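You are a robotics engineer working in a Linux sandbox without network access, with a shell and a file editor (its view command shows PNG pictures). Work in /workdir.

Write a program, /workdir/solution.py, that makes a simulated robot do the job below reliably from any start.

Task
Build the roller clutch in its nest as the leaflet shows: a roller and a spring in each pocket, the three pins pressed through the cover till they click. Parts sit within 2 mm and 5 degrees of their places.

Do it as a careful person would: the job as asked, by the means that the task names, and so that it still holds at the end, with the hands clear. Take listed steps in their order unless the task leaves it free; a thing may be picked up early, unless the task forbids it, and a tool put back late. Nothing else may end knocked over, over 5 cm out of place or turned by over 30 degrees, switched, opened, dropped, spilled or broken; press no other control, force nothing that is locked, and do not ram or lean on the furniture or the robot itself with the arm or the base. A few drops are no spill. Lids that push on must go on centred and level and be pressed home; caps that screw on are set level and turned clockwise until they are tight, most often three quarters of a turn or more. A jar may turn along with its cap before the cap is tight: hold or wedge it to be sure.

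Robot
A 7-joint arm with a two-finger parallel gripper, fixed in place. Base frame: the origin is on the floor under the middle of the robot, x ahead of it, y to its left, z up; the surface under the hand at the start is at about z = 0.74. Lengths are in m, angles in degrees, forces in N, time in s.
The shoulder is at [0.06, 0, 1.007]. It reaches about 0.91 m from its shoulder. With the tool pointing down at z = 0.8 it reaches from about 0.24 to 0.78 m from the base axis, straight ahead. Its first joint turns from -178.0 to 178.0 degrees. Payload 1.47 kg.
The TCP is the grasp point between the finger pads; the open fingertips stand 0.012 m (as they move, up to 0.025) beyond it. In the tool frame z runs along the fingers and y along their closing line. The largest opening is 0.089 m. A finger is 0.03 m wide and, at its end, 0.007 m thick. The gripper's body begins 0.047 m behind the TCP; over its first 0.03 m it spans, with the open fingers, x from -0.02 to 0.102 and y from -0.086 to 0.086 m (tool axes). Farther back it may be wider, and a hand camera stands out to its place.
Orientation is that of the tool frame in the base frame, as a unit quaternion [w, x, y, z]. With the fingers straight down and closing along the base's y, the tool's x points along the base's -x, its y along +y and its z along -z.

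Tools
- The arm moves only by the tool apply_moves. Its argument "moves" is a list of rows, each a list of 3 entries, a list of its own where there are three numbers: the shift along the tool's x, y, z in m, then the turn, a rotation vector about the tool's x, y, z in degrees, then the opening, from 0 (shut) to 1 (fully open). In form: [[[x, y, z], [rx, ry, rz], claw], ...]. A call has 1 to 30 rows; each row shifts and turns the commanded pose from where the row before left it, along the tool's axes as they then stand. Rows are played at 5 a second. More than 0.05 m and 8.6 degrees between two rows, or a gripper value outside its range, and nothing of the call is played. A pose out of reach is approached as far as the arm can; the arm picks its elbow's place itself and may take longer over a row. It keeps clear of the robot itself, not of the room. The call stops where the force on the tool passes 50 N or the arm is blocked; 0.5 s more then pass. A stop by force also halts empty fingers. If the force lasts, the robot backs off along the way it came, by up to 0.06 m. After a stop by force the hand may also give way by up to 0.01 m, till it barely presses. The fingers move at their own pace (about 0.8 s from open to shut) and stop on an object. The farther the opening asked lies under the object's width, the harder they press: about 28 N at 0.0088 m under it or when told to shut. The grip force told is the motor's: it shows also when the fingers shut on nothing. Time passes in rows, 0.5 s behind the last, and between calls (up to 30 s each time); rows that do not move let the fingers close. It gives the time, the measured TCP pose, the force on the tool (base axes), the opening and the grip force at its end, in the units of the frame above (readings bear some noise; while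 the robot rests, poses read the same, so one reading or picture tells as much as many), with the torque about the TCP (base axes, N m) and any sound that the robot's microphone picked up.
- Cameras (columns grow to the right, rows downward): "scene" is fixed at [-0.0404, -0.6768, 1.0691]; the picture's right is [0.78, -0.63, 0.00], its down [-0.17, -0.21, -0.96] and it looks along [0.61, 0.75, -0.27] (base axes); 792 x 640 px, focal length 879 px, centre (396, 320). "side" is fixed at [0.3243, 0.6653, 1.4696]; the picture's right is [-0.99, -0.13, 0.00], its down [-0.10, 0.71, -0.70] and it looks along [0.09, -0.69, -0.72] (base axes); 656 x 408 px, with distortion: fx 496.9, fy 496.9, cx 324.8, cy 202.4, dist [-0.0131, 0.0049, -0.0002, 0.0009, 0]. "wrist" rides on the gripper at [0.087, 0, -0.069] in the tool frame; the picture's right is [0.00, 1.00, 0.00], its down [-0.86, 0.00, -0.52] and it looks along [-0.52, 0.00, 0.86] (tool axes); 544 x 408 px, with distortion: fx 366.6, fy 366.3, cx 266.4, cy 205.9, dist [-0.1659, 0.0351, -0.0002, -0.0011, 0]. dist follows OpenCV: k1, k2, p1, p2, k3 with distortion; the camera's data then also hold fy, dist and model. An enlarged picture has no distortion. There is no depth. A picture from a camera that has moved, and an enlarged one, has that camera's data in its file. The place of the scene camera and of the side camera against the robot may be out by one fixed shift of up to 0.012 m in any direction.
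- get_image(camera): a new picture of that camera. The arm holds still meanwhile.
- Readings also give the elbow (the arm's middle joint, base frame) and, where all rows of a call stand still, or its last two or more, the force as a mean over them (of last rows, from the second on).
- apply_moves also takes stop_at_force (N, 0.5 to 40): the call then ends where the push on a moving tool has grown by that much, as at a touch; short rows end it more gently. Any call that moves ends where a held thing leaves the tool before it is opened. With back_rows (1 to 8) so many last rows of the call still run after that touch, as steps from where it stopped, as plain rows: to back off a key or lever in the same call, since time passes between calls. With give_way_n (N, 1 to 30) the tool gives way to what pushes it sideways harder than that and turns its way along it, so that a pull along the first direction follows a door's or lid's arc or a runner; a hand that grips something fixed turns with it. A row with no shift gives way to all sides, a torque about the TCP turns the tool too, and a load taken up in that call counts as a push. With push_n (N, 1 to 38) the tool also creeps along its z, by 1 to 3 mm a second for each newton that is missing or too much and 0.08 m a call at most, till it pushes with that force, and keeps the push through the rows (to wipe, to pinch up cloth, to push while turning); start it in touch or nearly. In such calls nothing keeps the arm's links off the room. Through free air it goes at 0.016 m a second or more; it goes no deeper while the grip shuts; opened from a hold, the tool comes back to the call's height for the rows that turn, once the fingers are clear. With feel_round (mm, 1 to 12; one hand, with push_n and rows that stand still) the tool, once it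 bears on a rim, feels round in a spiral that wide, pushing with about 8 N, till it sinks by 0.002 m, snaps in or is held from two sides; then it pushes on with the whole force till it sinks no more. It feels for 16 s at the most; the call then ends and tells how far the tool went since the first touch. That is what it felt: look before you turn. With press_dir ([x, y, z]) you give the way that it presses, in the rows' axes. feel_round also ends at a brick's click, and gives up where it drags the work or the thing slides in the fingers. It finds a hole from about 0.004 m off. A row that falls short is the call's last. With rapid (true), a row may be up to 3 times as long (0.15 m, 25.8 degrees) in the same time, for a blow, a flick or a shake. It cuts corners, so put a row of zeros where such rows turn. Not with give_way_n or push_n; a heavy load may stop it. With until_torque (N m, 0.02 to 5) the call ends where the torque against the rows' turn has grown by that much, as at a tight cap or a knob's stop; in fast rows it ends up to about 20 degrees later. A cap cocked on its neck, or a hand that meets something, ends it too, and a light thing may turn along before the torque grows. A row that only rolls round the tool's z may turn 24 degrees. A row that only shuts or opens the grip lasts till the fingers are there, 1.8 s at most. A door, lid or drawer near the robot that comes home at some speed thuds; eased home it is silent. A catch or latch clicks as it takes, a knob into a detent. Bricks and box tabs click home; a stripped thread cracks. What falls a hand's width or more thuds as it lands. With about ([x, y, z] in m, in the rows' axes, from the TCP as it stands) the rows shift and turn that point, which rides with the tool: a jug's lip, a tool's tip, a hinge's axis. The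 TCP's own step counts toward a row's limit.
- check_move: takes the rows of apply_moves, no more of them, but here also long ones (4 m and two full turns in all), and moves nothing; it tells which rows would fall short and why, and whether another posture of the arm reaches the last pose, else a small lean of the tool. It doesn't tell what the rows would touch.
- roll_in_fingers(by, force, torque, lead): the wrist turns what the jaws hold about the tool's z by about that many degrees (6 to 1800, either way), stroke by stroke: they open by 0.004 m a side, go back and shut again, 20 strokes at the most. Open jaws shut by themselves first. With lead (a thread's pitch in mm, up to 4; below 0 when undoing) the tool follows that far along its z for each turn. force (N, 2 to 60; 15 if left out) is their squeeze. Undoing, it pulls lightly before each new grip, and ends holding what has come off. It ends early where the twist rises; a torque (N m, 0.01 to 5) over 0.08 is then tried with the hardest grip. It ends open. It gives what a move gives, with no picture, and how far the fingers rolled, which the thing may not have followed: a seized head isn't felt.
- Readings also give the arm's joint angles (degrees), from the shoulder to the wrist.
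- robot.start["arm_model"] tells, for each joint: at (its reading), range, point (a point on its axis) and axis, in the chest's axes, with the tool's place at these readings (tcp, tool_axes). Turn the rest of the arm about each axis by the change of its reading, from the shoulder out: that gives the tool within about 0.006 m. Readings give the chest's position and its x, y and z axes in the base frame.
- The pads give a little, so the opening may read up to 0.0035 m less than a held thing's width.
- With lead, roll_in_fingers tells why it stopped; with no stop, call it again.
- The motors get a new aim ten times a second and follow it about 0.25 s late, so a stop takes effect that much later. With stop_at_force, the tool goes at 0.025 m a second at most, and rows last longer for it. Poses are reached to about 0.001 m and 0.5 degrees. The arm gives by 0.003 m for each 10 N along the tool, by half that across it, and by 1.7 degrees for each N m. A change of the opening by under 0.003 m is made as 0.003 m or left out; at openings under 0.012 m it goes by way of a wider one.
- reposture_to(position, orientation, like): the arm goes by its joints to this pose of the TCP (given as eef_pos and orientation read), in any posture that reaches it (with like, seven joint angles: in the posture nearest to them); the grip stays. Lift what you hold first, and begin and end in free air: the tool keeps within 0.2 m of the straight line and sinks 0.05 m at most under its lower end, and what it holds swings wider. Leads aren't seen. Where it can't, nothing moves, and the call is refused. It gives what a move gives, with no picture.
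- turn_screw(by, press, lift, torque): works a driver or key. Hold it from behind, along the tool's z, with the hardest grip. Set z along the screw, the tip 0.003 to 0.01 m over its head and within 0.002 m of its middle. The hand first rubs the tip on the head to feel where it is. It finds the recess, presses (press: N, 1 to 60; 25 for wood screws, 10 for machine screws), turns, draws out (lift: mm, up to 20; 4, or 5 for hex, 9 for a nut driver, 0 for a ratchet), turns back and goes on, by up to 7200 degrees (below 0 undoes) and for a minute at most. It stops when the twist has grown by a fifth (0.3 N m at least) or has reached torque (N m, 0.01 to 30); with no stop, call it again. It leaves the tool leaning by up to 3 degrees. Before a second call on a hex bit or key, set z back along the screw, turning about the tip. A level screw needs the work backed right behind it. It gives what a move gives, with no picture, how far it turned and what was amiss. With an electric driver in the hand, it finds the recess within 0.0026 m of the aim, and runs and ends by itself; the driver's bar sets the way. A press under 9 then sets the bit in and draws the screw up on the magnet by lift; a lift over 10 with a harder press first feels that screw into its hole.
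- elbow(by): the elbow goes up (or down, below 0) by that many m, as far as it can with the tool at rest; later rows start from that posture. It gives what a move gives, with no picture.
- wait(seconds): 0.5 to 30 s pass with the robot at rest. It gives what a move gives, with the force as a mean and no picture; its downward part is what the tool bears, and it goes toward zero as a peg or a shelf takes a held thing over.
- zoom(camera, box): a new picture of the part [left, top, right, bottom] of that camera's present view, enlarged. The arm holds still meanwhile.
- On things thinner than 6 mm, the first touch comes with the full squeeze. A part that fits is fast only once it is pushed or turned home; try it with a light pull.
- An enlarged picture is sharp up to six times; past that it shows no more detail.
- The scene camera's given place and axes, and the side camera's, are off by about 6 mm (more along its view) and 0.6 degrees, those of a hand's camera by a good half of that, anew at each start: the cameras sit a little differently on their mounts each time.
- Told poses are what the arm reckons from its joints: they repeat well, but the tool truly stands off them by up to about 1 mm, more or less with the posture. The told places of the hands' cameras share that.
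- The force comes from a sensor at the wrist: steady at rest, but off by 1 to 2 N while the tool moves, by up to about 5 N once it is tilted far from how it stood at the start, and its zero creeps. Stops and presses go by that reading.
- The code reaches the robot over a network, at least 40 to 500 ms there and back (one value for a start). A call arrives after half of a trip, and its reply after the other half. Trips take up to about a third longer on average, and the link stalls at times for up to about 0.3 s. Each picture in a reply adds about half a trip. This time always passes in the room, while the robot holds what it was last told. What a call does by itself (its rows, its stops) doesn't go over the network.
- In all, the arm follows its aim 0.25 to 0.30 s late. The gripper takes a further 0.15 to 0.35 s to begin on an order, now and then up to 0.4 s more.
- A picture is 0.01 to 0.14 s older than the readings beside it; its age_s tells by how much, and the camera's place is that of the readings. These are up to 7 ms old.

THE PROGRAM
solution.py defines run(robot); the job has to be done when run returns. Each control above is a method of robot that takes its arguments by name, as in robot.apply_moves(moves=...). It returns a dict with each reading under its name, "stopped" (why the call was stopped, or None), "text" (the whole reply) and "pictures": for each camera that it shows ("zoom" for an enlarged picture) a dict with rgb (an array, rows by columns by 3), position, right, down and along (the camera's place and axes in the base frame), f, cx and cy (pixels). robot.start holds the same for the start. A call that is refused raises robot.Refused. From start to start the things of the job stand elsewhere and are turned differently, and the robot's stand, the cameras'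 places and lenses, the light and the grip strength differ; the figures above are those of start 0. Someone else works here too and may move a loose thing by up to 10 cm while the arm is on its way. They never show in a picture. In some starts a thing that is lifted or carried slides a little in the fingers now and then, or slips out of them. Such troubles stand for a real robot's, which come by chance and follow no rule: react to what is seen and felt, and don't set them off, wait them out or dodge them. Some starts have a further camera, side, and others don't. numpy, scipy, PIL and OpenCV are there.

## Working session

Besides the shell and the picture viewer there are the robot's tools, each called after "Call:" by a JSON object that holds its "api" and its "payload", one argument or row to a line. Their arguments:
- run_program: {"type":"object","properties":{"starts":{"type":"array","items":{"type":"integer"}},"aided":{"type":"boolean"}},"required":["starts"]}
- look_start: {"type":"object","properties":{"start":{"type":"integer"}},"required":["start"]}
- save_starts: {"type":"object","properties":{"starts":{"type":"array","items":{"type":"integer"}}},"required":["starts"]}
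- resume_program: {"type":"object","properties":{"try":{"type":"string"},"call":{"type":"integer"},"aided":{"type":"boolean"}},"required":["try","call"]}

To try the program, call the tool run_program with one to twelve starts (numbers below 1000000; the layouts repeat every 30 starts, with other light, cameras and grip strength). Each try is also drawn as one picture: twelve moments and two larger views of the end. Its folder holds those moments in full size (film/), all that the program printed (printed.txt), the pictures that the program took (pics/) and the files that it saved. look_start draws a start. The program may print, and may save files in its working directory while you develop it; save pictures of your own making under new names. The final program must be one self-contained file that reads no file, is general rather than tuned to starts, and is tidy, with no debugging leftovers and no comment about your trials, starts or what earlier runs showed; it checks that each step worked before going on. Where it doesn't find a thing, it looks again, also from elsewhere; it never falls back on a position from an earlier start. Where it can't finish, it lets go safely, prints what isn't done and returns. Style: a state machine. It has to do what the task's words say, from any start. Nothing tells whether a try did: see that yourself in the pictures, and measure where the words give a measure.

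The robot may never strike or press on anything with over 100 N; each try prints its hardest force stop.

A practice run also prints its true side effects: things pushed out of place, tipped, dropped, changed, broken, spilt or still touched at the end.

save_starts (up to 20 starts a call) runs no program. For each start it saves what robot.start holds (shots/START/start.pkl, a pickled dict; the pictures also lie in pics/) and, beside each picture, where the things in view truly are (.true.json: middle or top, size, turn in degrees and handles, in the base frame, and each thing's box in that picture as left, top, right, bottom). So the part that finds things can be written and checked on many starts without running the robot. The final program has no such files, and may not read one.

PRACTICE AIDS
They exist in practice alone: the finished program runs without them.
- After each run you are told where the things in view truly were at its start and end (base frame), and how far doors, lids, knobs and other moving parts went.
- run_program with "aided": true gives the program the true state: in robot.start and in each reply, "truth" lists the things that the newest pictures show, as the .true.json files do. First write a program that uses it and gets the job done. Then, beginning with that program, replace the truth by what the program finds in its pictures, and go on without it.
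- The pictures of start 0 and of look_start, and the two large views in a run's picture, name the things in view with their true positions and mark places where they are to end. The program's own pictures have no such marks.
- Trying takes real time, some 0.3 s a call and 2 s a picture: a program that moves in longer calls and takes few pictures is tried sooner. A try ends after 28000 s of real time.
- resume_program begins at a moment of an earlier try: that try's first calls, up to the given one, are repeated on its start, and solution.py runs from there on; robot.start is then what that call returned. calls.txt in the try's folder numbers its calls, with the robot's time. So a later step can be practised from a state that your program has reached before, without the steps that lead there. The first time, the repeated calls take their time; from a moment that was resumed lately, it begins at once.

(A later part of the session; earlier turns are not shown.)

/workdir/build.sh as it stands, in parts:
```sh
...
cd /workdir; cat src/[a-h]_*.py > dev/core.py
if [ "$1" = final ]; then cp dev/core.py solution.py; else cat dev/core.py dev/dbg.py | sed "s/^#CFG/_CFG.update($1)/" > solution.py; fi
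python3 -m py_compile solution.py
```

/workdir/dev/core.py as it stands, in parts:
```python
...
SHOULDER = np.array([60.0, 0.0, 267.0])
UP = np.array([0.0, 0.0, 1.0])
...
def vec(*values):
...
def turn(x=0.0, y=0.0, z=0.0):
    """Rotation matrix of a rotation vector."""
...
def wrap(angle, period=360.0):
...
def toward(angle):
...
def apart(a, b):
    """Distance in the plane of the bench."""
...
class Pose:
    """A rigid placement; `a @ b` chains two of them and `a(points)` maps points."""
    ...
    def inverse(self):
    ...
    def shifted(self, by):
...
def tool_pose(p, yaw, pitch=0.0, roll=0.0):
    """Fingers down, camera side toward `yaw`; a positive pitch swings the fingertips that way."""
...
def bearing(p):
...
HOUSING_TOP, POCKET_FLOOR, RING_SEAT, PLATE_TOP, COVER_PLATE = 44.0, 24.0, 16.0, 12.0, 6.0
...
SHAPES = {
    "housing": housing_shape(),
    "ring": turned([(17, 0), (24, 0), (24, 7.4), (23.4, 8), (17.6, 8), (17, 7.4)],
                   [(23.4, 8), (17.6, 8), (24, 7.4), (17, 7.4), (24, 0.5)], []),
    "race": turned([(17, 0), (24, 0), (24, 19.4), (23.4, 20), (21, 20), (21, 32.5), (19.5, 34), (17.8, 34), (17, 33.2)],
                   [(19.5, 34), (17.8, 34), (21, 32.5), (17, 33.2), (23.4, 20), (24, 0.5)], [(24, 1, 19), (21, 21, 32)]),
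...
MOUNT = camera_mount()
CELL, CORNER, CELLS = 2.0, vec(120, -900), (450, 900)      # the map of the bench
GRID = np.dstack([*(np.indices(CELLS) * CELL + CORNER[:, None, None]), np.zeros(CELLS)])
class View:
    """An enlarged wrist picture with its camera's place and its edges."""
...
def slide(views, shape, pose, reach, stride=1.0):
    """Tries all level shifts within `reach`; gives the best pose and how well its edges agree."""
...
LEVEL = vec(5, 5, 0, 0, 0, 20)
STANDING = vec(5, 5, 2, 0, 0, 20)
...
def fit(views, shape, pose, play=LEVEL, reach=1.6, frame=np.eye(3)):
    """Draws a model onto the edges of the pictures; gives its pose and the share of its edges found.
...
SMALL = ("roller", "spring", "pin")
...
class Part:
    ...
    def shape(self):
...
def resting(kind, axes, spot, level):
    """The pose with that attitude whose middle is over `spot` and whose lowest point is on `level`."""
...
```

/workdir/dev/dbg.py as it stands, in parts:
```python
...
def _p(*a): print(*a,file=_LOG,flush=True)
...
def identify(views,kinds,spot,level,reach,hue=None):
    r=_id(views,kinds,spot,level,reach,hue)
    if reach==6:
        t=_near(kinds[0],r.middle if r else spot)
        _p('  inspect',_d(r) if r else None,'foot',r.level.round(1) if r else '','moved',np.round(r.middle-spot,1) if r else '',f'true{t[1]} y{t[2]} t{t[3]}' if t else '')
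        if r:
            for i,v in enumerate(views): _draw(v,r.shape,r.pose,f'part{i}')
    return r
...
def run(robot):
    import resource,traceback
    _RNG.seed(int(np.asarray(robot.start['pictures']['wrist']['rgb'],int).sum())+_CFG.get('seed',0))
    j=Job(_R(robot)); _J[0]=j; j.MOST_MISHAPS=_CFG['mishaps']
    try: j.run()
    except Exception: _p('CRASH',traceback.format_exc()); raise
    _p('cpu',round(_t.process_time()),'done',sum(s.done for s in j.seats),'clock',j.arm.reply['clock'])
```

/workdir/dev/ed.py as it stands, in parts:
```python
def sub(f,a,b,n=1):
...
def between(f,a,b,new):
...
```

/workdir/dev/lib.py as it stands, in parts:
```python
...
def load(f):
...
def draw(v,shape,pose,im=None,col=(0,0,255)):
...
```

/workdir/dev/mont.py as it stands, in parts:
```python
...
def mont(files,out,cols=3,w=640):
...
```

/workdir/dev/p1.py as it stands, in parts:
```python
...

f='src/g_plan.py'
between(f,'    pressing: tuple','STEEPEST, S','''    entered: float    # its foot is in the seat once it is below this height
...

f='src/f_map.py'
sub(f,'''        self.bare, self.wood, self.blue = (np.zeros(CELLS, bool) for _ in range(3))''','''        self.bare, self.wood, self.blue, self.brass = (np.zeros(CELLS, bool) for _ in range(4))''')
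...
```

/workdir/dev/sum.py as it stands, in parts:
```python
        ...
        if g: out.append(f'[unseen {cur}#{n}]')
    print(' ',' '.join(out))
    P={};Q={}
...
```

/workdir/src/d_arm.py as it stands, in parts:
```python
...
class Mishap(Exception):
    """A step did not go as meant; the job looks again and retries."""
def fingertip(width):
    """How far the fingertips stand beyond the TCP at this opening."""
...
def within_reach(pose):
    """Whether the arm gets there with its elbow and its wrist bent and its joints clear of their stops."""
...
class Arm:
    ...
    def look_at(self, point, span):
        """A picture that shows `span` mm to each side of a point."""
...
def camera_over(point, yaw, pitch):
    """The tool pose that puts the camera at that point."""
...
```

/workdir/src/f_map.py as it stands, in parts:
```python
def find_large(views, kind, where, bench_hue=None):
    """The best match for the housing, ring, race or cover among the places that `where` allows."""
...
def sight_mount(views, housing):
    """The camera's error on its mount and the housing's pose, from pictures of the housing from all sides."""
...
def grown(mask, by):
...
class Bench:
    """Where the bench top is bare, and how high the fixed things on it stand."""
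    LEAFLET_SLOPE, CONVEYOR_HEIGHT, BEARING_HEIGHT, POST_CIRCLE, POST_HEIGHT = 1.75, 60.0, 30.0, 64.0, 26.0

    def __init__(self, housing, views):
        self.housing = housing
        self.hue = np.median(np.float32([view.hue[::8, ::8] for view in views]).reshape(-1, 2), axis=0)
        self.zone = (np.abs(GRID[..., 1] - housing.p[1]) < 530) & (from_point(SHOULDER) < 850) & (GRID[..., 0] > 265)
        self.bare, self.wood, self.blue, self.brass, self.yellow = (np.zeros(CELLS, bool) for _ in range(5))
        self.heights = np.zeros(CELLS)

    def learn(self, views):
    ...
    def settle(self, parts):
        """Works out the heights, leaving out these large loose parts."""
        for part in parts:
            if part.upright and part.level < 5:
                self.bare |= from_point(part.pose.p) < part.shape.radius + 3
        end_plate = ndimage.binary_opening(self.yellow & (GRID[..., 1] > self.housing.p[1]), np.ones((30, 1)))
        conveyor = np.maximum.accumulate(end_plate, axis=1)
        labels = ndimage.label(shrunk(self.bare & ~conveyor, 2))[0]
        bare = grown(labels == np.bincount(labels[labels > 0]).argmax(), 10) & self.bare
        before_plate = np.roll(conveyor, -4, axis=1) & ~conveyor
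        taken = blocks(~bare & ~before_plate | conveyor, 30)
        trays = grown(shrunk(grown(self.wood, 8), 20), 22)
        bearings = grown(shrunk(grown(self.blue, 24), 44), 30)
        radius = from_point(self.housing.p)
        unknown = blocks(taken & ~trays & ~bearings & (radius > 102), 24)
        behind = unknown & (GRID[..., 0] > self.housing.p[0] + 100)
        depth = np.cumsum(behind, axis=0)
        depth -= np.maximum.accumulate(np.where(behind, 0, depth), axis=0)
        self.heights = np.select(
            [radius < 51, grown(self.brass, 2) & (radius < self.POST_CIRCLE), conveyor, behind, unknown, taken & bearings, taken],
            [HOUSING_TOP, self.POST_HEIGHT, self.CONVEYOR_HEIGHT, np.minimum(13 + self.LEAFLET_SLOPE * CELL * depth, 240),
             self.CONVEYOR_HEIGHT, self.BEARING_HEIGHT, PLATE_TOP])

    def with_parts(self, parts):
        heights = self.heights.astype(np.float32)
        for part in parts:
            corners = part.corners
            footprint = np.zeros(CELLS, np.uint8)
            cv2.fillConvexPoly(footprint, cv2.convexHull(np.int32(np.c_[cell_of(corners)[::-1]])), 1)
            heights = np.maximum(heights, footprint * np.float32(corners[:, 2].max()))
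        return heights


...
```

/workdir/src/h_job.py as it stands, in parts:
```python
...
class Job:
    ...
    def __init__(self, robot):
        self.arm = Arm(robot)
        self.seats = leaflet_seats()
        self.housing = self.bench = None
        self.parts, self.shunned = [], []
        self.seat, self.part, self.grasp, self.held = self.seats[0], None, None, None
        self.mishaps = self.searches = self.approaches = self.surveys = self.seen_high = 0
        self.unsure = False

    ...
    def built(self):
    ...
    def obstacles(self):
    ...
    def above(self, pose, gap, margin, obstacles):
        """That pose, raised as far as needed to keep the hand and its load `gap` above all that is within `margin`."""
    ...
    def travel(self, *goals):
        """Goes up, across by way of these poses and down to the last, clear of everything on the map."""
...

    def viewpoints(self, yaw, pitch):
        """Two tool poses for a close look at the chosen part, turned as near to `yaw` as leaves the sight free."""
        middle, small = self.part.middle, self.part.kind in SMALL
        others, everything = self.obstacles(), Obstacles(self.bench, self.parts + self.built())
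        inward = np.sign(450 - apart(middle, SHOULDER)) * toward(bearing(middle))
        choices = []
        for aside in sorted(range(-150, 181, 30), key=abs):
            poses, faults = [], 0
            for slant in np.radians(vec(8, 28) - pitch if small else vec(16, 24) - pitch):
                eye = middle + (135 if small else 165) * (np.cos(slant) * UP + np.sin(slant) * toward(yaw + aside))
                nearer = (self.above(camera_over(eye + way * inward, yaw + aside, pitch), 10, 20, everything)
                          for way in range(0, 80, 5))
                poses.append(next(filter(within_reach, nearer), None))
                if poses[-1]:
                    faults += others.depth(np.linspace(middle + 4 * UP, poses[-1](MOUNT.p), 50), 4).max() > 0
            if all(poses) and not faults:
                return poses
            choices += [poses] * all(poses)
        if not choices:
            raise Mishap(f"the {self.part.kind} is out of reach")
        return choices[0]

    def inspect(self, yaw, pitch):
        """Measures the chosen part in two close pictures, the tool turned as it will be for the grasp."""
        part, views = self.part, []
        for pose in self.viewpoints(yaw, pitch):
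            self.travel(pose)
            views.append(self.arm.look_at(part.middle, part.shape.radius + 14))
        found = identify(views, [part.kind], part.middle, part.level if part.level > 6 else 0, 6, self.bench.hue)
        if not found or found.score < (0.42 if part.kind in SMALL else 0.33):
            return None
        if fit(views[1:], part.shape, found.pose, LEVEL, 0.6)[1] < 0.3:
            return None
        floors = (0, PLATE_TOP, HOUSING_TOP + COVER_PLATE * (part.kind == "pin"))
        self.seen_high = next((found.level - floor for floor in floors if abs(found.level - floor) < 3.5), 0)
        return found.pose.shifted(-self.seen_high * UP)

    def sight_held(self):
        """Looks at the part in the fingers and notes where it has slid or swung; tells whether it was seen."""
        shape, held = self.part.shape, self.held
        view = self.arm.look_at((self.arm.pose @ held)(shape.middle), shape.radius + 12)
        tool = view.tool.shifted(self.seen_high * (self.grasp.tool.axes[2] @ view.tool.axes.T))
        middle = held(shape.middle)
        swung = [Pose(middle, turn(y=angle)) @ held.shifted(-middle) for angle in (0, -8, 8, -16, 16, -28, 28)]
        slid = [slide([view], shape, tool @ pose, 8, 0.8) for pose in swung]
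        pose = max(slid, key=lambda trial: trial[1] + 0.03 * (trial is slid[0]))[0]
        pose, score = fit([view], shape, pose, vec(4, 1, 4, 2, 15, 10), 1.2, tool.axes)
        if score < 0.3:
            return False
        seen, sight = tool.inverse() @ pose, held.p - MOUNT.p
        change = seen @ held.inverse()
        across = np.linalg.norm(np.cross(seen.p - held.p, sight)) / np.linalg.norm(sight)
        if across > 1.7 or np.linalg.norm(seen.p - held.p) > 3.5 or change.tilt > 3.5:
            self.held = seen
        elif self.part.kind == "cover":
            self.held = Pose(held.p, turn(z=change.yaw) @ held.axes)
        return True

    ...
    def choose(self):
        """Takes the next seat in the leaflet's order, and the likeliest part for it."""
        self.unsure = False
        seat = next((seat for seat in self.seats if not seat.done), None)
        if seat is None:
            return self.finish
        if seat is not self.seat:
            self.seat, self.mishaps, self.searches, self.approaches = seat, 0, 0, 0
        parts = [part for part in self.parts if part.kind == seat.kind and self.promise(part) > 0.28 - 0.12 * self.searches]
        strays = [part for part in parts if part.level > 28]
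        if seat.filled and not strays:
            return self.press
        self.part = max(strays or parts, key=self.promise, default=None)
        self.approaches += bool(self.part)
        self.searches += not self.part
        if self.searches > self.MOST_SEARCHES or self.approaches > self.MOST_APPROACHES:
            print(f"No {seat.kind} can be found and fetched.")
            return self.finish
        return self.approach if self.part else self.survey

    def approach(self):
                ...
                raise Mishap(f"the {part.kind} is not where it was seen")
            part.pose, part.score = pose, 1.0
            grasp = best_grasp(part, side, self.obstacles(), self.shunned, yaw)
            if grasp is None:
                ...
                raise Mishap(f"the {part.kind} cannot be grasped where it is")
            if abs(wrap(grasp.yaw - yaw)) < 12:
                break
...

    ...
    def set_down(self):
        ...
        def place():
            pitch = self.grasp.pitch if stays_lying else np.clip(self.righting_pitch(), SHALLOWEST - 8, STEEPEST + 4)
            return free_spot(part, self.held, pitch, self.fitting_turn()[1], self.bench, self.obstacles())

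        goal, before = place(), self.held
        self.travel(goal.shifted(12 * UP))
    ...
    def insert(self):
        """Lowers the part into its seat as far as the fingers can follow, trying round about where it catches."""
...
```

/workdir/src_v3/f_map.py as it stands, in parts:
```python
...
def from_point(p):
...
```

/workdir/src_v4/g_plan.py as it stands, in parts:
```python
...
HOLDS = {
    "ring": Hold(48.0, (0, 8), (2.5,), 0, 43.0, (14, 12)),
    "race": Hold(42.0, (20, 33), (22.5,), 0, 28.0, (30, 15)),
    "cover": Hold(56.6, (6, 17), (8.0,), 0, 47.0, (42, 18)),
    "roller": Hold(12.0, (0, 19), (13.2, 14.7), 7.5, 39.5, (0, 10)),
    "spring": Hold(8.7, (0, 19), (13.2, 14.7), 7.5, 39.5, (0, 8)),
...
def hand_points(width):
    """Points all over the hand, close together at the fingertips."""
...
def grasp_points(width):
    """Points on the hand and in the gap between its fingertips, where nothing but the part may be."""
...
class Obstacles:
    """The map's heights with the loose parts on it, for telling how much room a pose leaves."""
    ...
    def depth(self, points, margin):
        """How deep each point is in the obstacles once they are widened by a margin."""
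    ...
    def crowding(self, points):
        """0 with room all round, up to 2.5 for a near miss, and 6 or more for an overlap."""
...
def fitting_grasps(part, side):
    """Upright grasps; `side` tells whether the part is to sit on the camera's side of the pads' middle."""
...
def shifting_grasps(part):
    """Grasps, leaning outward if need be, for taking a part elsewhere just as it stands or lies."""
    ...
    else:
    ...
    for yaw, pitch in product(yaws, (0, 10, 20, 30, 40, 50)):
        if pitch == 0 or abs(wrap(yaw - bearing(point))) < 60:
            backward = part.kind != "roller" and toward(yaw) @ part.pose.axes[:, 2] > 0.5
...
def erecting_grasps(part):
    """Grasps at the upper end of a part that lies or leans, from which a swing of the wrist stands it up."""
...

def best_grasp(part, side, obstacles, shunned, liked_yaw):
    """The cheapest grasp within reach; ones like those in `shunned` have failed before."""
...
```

View /workdir/pics/m_t8.png

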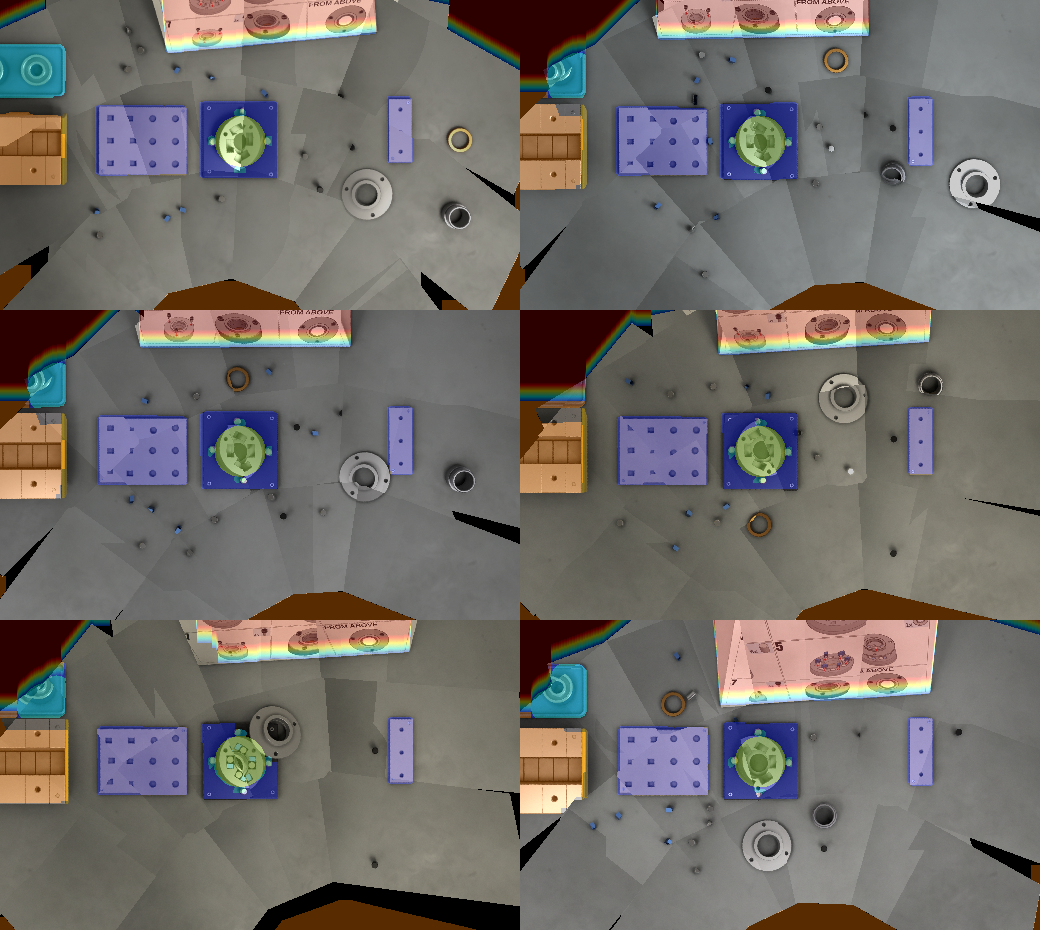

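```bash
cd /workdir && python3 - <<'E'
import sys; sys.path.insert(0,'dev')
from ed import *
f='src/f_map.py'
sub(f,'if part.upright and part.level < 5:','if part.pose.tilt < 6 and part.level < 5:')
between(f,'        self.heights = np.select(','    def with_parts','''        guard = ~bare & (GRID[..., 1] < self.housing.p[1] - 545)
        layers = [(radius < 51, HOUSING_TOP), (grown(self.brass, 2) & (radius < self.POST_CIRCLE), self.POST_HEIGHT),
                  (conveyor, self.CONVEYOR_HEIGHT), (behind, np.minimum(13 + self.LEAFLET_SLOPE * CELL * depth, 240)),
                  (guard & unknown, self.GUARD_HEIGHT), (unknown, self.CONVEYOR_HEIGHT), (taken & bearings, self.BEARING_HEIGHT),
                  (taken, PLATE_TOP)]
        self.heights = np.select(*map(list, zip(*layers)))

''')
sub(f,'''    LEAFLET_SLOPE, CONVEYOR_HEIGHT, BEARING_HEIGHT, POST_CIRCLE, POST_HEIGHT = 1.75, 60.0, 30.0, 64.0, 26.0
''','''    CONVEYOR_HEIGHT, BEARING_HEIGHT, POST_HEIGHT, GUARD_HEIGHT = 60.0, 30.0, 26.0, 240.0
    LEAFLET_SLOPE, POST_CIRCLE = 1.75, 64.0
''')
sub(f,'guard = ~bare & (GRID[..., 1] < self.housing.p[1] - 545)','guard = unknown & (GRID[..., 1] < self.housing.p[1] - 545) & (GRID[..., 0] < 330)')
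sub(f,'(guard & unknown, self.GUARD_HEIGHT)','(guard, self.GUARD_HEIGHT)')
f='src/g_plan.py'
sub(f,'if pitch == 0 or abs(wrap(yaw - bearing(point))) < 60:','if pitch == 0 or abs(wrap(yaw - bearing(point))) < 100:')
between(f,'def best_grasp(',None,'''def settling_grasps(part, side):
    """The grasps that get a part on toward its seat: fitting it if it stands, else standing it up."""
    return fitting_grasps(part, side) if part.upright else erecting_grasps(part)


def cheapest(grasps, obstacles, limit):
    """The cheapest of these grasps that is within reach, the room that it leaves counted in; None if all pass the limit."""
    best, reachable = None, {}
    for grasp in sorted(grasps, key=lambda grasp: grasp.cost):
        if grasp.cost >= limit:
            break
        attitude = grasp.yaw, grasp.pitch
        if attitude not in reachable:
            reachable[attitude] = within_reach(grasp.tool) and within_reach(grasp.tool.shifted(60 * UP))
        for spare, extra in ((10, 0), (5, 0.5)) if reachable[attitude] else ():
            opening = max(round(grasp.width) + spare, 14)
            lift = grasp.tool.axes[:, 2] * (fingertip(grasp.width) - fingertip(opening))
            cost = grasp.cost + extra + obstacles.crowding(grasp.tool(grasp_points(opening)) + lift)
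            if cost < limit:
                best, limit, grasp.opening = grasp, cost, opening
    return best


def best_grasp(part, side, obstacles, shunned, liked_yaw):
    """The best way to take hold of a part; grasps like those in `shunned` have failed before."""
    grasps = [*shifting_grasps(part), *settling_grasps(part, side)]
    for grasp in grasps:
        grasp.cost += abs(wrap(grasp.yaw - bearing(grasp.p))) / 300 + min(abs(wrap(grasp.yaw - liked_yaw)), 40) / 200
        grasp.cost += 4 * sum(apart(grasp.p, old.p) < 40 and abs(wrap(grasp.yaw - old.yaw)) < 25
                              and grasp.purpose == old.purpose for old in shunned)
    return cheapest(grasps, obstacles, 16)


def ready_for_grasp(part, side, obstacles):
    """Whether a part put down there, give or take a little, needs no further shift."""
    return all(cheapest(settling_grasps(Part(part.kind, Pose(part.pose.p, turn(z=slack) @ part.pose.axes)), side), obstacles, 2.6)
               for slack in (-8, 8))


def free_spot(part, held, pitch, side, bench, obstacles, vacated):
    """The tool pose, at that pitch, for setting a held part down where the next grasp has room."""
    room = ndimage.distance_transform_edt(obstacles.heights[0] == 0) * CELL - part.shape.radius
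    radius = from_point(SHOULDER)
    usable = (room > 30) & (radius > 340) & (radius < 640) & (np.abs(GRID[..., 1] - bench.housing.p[1]) < 420)
    for place in vacated:
        usable &= from_point(place) > 40
    cost = np.where(usable & (GRID[..., 0] > 310), from_point(part.middle) - 4 * np.minimum(room, 60), np.inf)[::12, ::12]
    spots = GRID[::12, ::12].reshape(-1, 3)[np.argsort(cost, axis=None)[:np.isfinite(cost).sum()]]
    second_best = None
    for spot, twist in product(spots, sorted(range(-120, 121, 20), key=abs)):
        axes = tool_pose(spot, bearing(spot) + twist, pitch).axes @ held.axes
        placed = Part(part.kind, resting(part.kind, axes, spot, 0))
        tool = placed.pose @ held.inverse()
        if not (within_reach(tool) and within_reach(tool.shifted(90 * UP))):
            continue
        if obstacles.crowding(tool(hand_points(round(HOLDS[part.kind].width) + 16)) + 3 * UP) > 0:
            continue
        second_best = second_best or tool
        if not placed.upright and placed.pose.tilt < 70 or ready_for_grasp(placed, side, obstacles):
            return tool
    if second_best is None:
        raise Mishap("there is no free spot on the bench")
    return second_best


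''')
f='src/h_job.py'
between(f,'    def viewpoints(self, yaw, pitch):','    def sight_held(','''    def viewpoints(self, yaw, pitch):
        """Two tool poses for a close look at the chosen part, turned as near to `yaw` as leaves the sight free."""
        middle, small = self.part.middle, self.part.kind in SMALL
        others, everything = self.obstacles(), Obstacles(self.bench, self.parts + self.built())
        inward = np.sign(450 - apart(middle, SHOULDER)) * toward(bearing(middle))
        choices = []
        for aside, lean in product(sorted(range(-150, 181, 30), key=abs), (pitch, 20, 35)):
            poses, cost = [], abs(aside) / 30 + abs(lean - pitch) / 15
            for slant in np.radians(vec(8, 28) - lean if small else vec(16, 24) - lean):
                eye = middle + (135 if small else 165) * (np.cos(slant) * UP + np.sin(slant) * toward(yaw + aside))
                nearer = (self.above(camera_over(eye + way * inward, yaw + aside, lean), 10, 20, everything)
                          for way in range(0, 80, 8))
                poses.append(next(filter(within_reach, nearer), None))
                if poses[-1]:
                    sight = np.linspace(middle + 5 * UP, poses[-1](MOUNT.p), 50)
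                    cost += sum((others.depth(sight, margin) > 0).sum() for margin in (0, 4, 8)) / 1.5
            choices += [(cost, poses)] * all(poses)
            if choices and min(cost for cost, _ in choices) <= abs(aside) / 30:
                break
        if not choices:
            raise Mishap(f"the {self.part.kind} is out of reach")
        return min(choices, key=lambda choice: choice[0])[1]

    def inspect(self, yaw, pitch):
        """Measures the chosen part in two close pictures, the tool turned as it will be for the grasp."""
        part, views = self.part, []
        for pose in self.viewpoints(yaw, pitch):
            self.travel(pose)
            views.append(self.arm.look_at(part.middle, part.shape.radius + 16))
        for reach in (6, 17):
            found = identify(views, [part.kind], part.middle, part.level if part.level > 6 else 0, reach, self.bench.hue)
            if found and found.score > (0.42 if part.kind in SMALL else 0.33):
                if min(fit([view], part.shape, found.pose, LEVEL, 0.6)[1] for view in views) > 0.25:
                    break
        else:
            return None
        floors = (0, PLATE_TOP, HOUSING_TOP + COVER_PLATE * (part.kind == "pin"))
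        self.seen_high = next((found.level - floor for floor in floors if abs(found.level - floor) < 3.5), 0)
        return found.pose.shifted(-self.seen_high * UP)

''')
sub(f,'''            part.pose, part.score = pose, 1.0
            grasp = best_grasp''','''            moved = apart(pose(part.shape.middle), part.middle) > 7
            part.pose, part.score = pose, 1.0
            self.parts = [other for other in self.parts if other is part or other.score > 0.45 and apart(other.middle, part.middle) > 9
                          or apart(other.middle, part.middle) > 16]
            if part.kind not in SMALL:
                self.bench.settle([part])
            grasp = best_grasp''')
sub(f,'''            if abs(wrap(grasp.yaw - yaw)) < 12:''','''            if abs(wrap(grasp.yaw - yaw)) < 12 and not moved:''')
sub(f,'''            self.parts = [other for other in self.parts if other is part or other.score > 0.45 and apart(other.middle, part.middle) > 9
                          or apart(other.middle, part.middle) > 16]
''','''            self.parts = [part] + [other for other in self.parts
                                   if apart(other.middle, part.middle) > (9 if other.score > 0.45 else 17)]
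''')
sub(f,'self.bench, self.obstacles())\n\n        goal, before','self.bench, self.obstacles(), self.vacated)\n\n        self.vacated.append(part.middle)\n        goal, before')
sub(f,'self.parts, self.shunned = [], []','self.parts, self.shunned, self.vacated = [], [], []')
sub(f,'self.seat, self.mishaps, self.searches, self.approaches = seat, 0, 0, 0','self.seat, self.vacated, self.mishaps, self.searches, self.approaches = seat, [], 0, 0, 0')
sub('dev/dbg.py',"if reach==6:","if reach in(6,17):")
sub('dev/dbg.py',"_p('  inspect',","_p('  inspect' if reach==6 else '  wider',")
sub('dev/dbg.py',"    if reach in(6,17):","    if reach in(6,17) and _L['state']=='approach':")
sub('dev/dbg.py',"_p('cpu',round(_t.process_time()),","_p('cpu',round(_t.process_time()),'MB',resource.getrusage(0).ru_maxrss//1024,")
sub('dev/sum.py',"    print(' ',' '.join(out))","""    o=[];last=None;c=0
    for x in out+['']:
        k=re.sub(r'#\\d+','',x)
        if k==last: c+=1; continue
        if c: o.append(f'x{c+1}')
        o.append(x); last=k; c=0
    print(' ',' '.join(o)[:1500])""")
E
./build.sh; python3 dev/lint.py; cat > dev/e10.py <<'E'
import sys,time; sys.path.insert(0,'/workdir/dev')
from ortho import *
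for run in sys.argv[1:]:
    fs=sorted(glob.glob(f'/workdir/runs/{run}/pics/*_zoom.png'))
    V=[View(load(f),Pose()) for f in fs[:11]]
    f=find_large(V[:3],'housing',GRID[...,0]<690)
    W=[v for v in V[3:] if v.f>900 or 1][:8]
    if len(W)>7: del W[3]
    t=time.time()
    for d in (0,60):
        try:
            e,h=sight_mount(W,f.pose@Pose(axes=turn(z=d))); print(run,d,e.p,Rotation.from_matrix(e.axes).as_rotvec(degrees=True),h.p,round(h.yaw,2),round(time.time()-t,1))
        except Mishap as m: print(run,m)
E
python3 dev/e10.py 016_start17 016_start12 016_start14 014_start5 016_start9
```

```text
undefined {'trouble'}
unused {'_', '__matmul__', '__call__'}
attrs? set()
long []
016_start17 the housing is not clearly seen
016_start17 the housing is not clearly seen
016_start12 0 [ 2.16 -2.05  4.27] [-0.01  0.1  -0.09] [568.81 219.58   0.9 ] 89.95 1.0
016_start12 60 [ 2.16 -2.05  4.27] [-0.01  0.1  -0.1 ] [568.81 219.58   0.89] -150.05 2.0
016_start14 0 [-5.31  1.    4.91] [ 0.25  0.19 -0.17] [567.54 170.01   0.89] 90.34 1.3
016_start14 60 [-5.3   0.98  4.9 ] [ 0.24  0.19 -0.18] [567.54 170.01   0.89] -149.66 2.5
014_start5 0 [-2.15 -1.15  6.7 ] [-0.3   0.18 -0.29] [568.53 170.82  -0.46] 90.34 1.2
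014_start5 60 [-2.16 -1.15  6.71] [-0.3   0.18 -0.29] [568.54 170.82  -0.46] -149.65 2.5
016_start9 0 [ 3.4  -0.65 -1.  ] [ 0.17 -0.13 -0.59] [617.76 118.25   0.52] 90.12 1.1
016_start9 60 [ 3.39 -0.65 -1.  ] [ 0.17 -0.12 -0.59] [617.76 118.25   0.52] -149.88 2.2
```

```bash
cd /workdir && cat > dev/e11.py <<'E'
import sys,time; sys.path.insert(0,'/workdir/dev')
from ortho import *
from mont import mont
run=sys.argv[1]
fs=sorted(glob.glob(f'/workdir/runs/{run}/pics/*_zoom.png'))
V=[View(load(f),Pose()) for f in fs[:11]]
h=find_large(V[:3],'housing',GRID[...,0]<690).pose; shape=SHAPES['housing']; ims=[]
for view in V[3:]:
    starts=[h@Pose(z*UP,turn(z=a)) for a,z in product((-3,0,3),(-8,-4,0,4,8))]
    pose,s0=max((slide([view],shape,s,11) for s in starts),key=lambda t:t[1]); p0=pose.p
    pose,score=fit([view],shape,fit([view],shape,pose,STANDING,2.5)[0],STANDING,1.0)
    print(p0,round(s0,2),pose.p,round(pose.yaw,1),round(score,2),round(view.faint))
    ims.append(draw(view,shape,pose))
mont(ims[:6],'/workdir/pics/b.png',3,480)
E
python3 dev/e11.py 016_start17
```

```text
[566.5  -29.51   7.32] 0.76 [565.32 -29.83   4.78] 89.6 0.8 109
[568.5  -28.51   3.32] 0.71 [567.97 -28.81   5.16] 89.6 0.66 112
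[566.5  -25.51   3.32] 0.8 [566.28 -26.22   3.87] 89.7 0.76 103
[562.5  -29.51   3.32] 0.66 [563.34 -29.84   3.29] 89.7 0.65 121
[565.5  -40.51   7.32] 0.18 [565.32 -39.89   7.12] 96.4 0.16 112
[568.5  -39.51   7.32] 0.22 [567.79 -39.66  10.5 ] 88.1 0.12 107
[565.5  -39.51   7.32] 0.24 [565.85 -37.    10.45] 93.8 0.17 105
[565.5  -35.51  11.32] 0.24 [566.18 -35.79  10.36] 93.8 0.14 112
```

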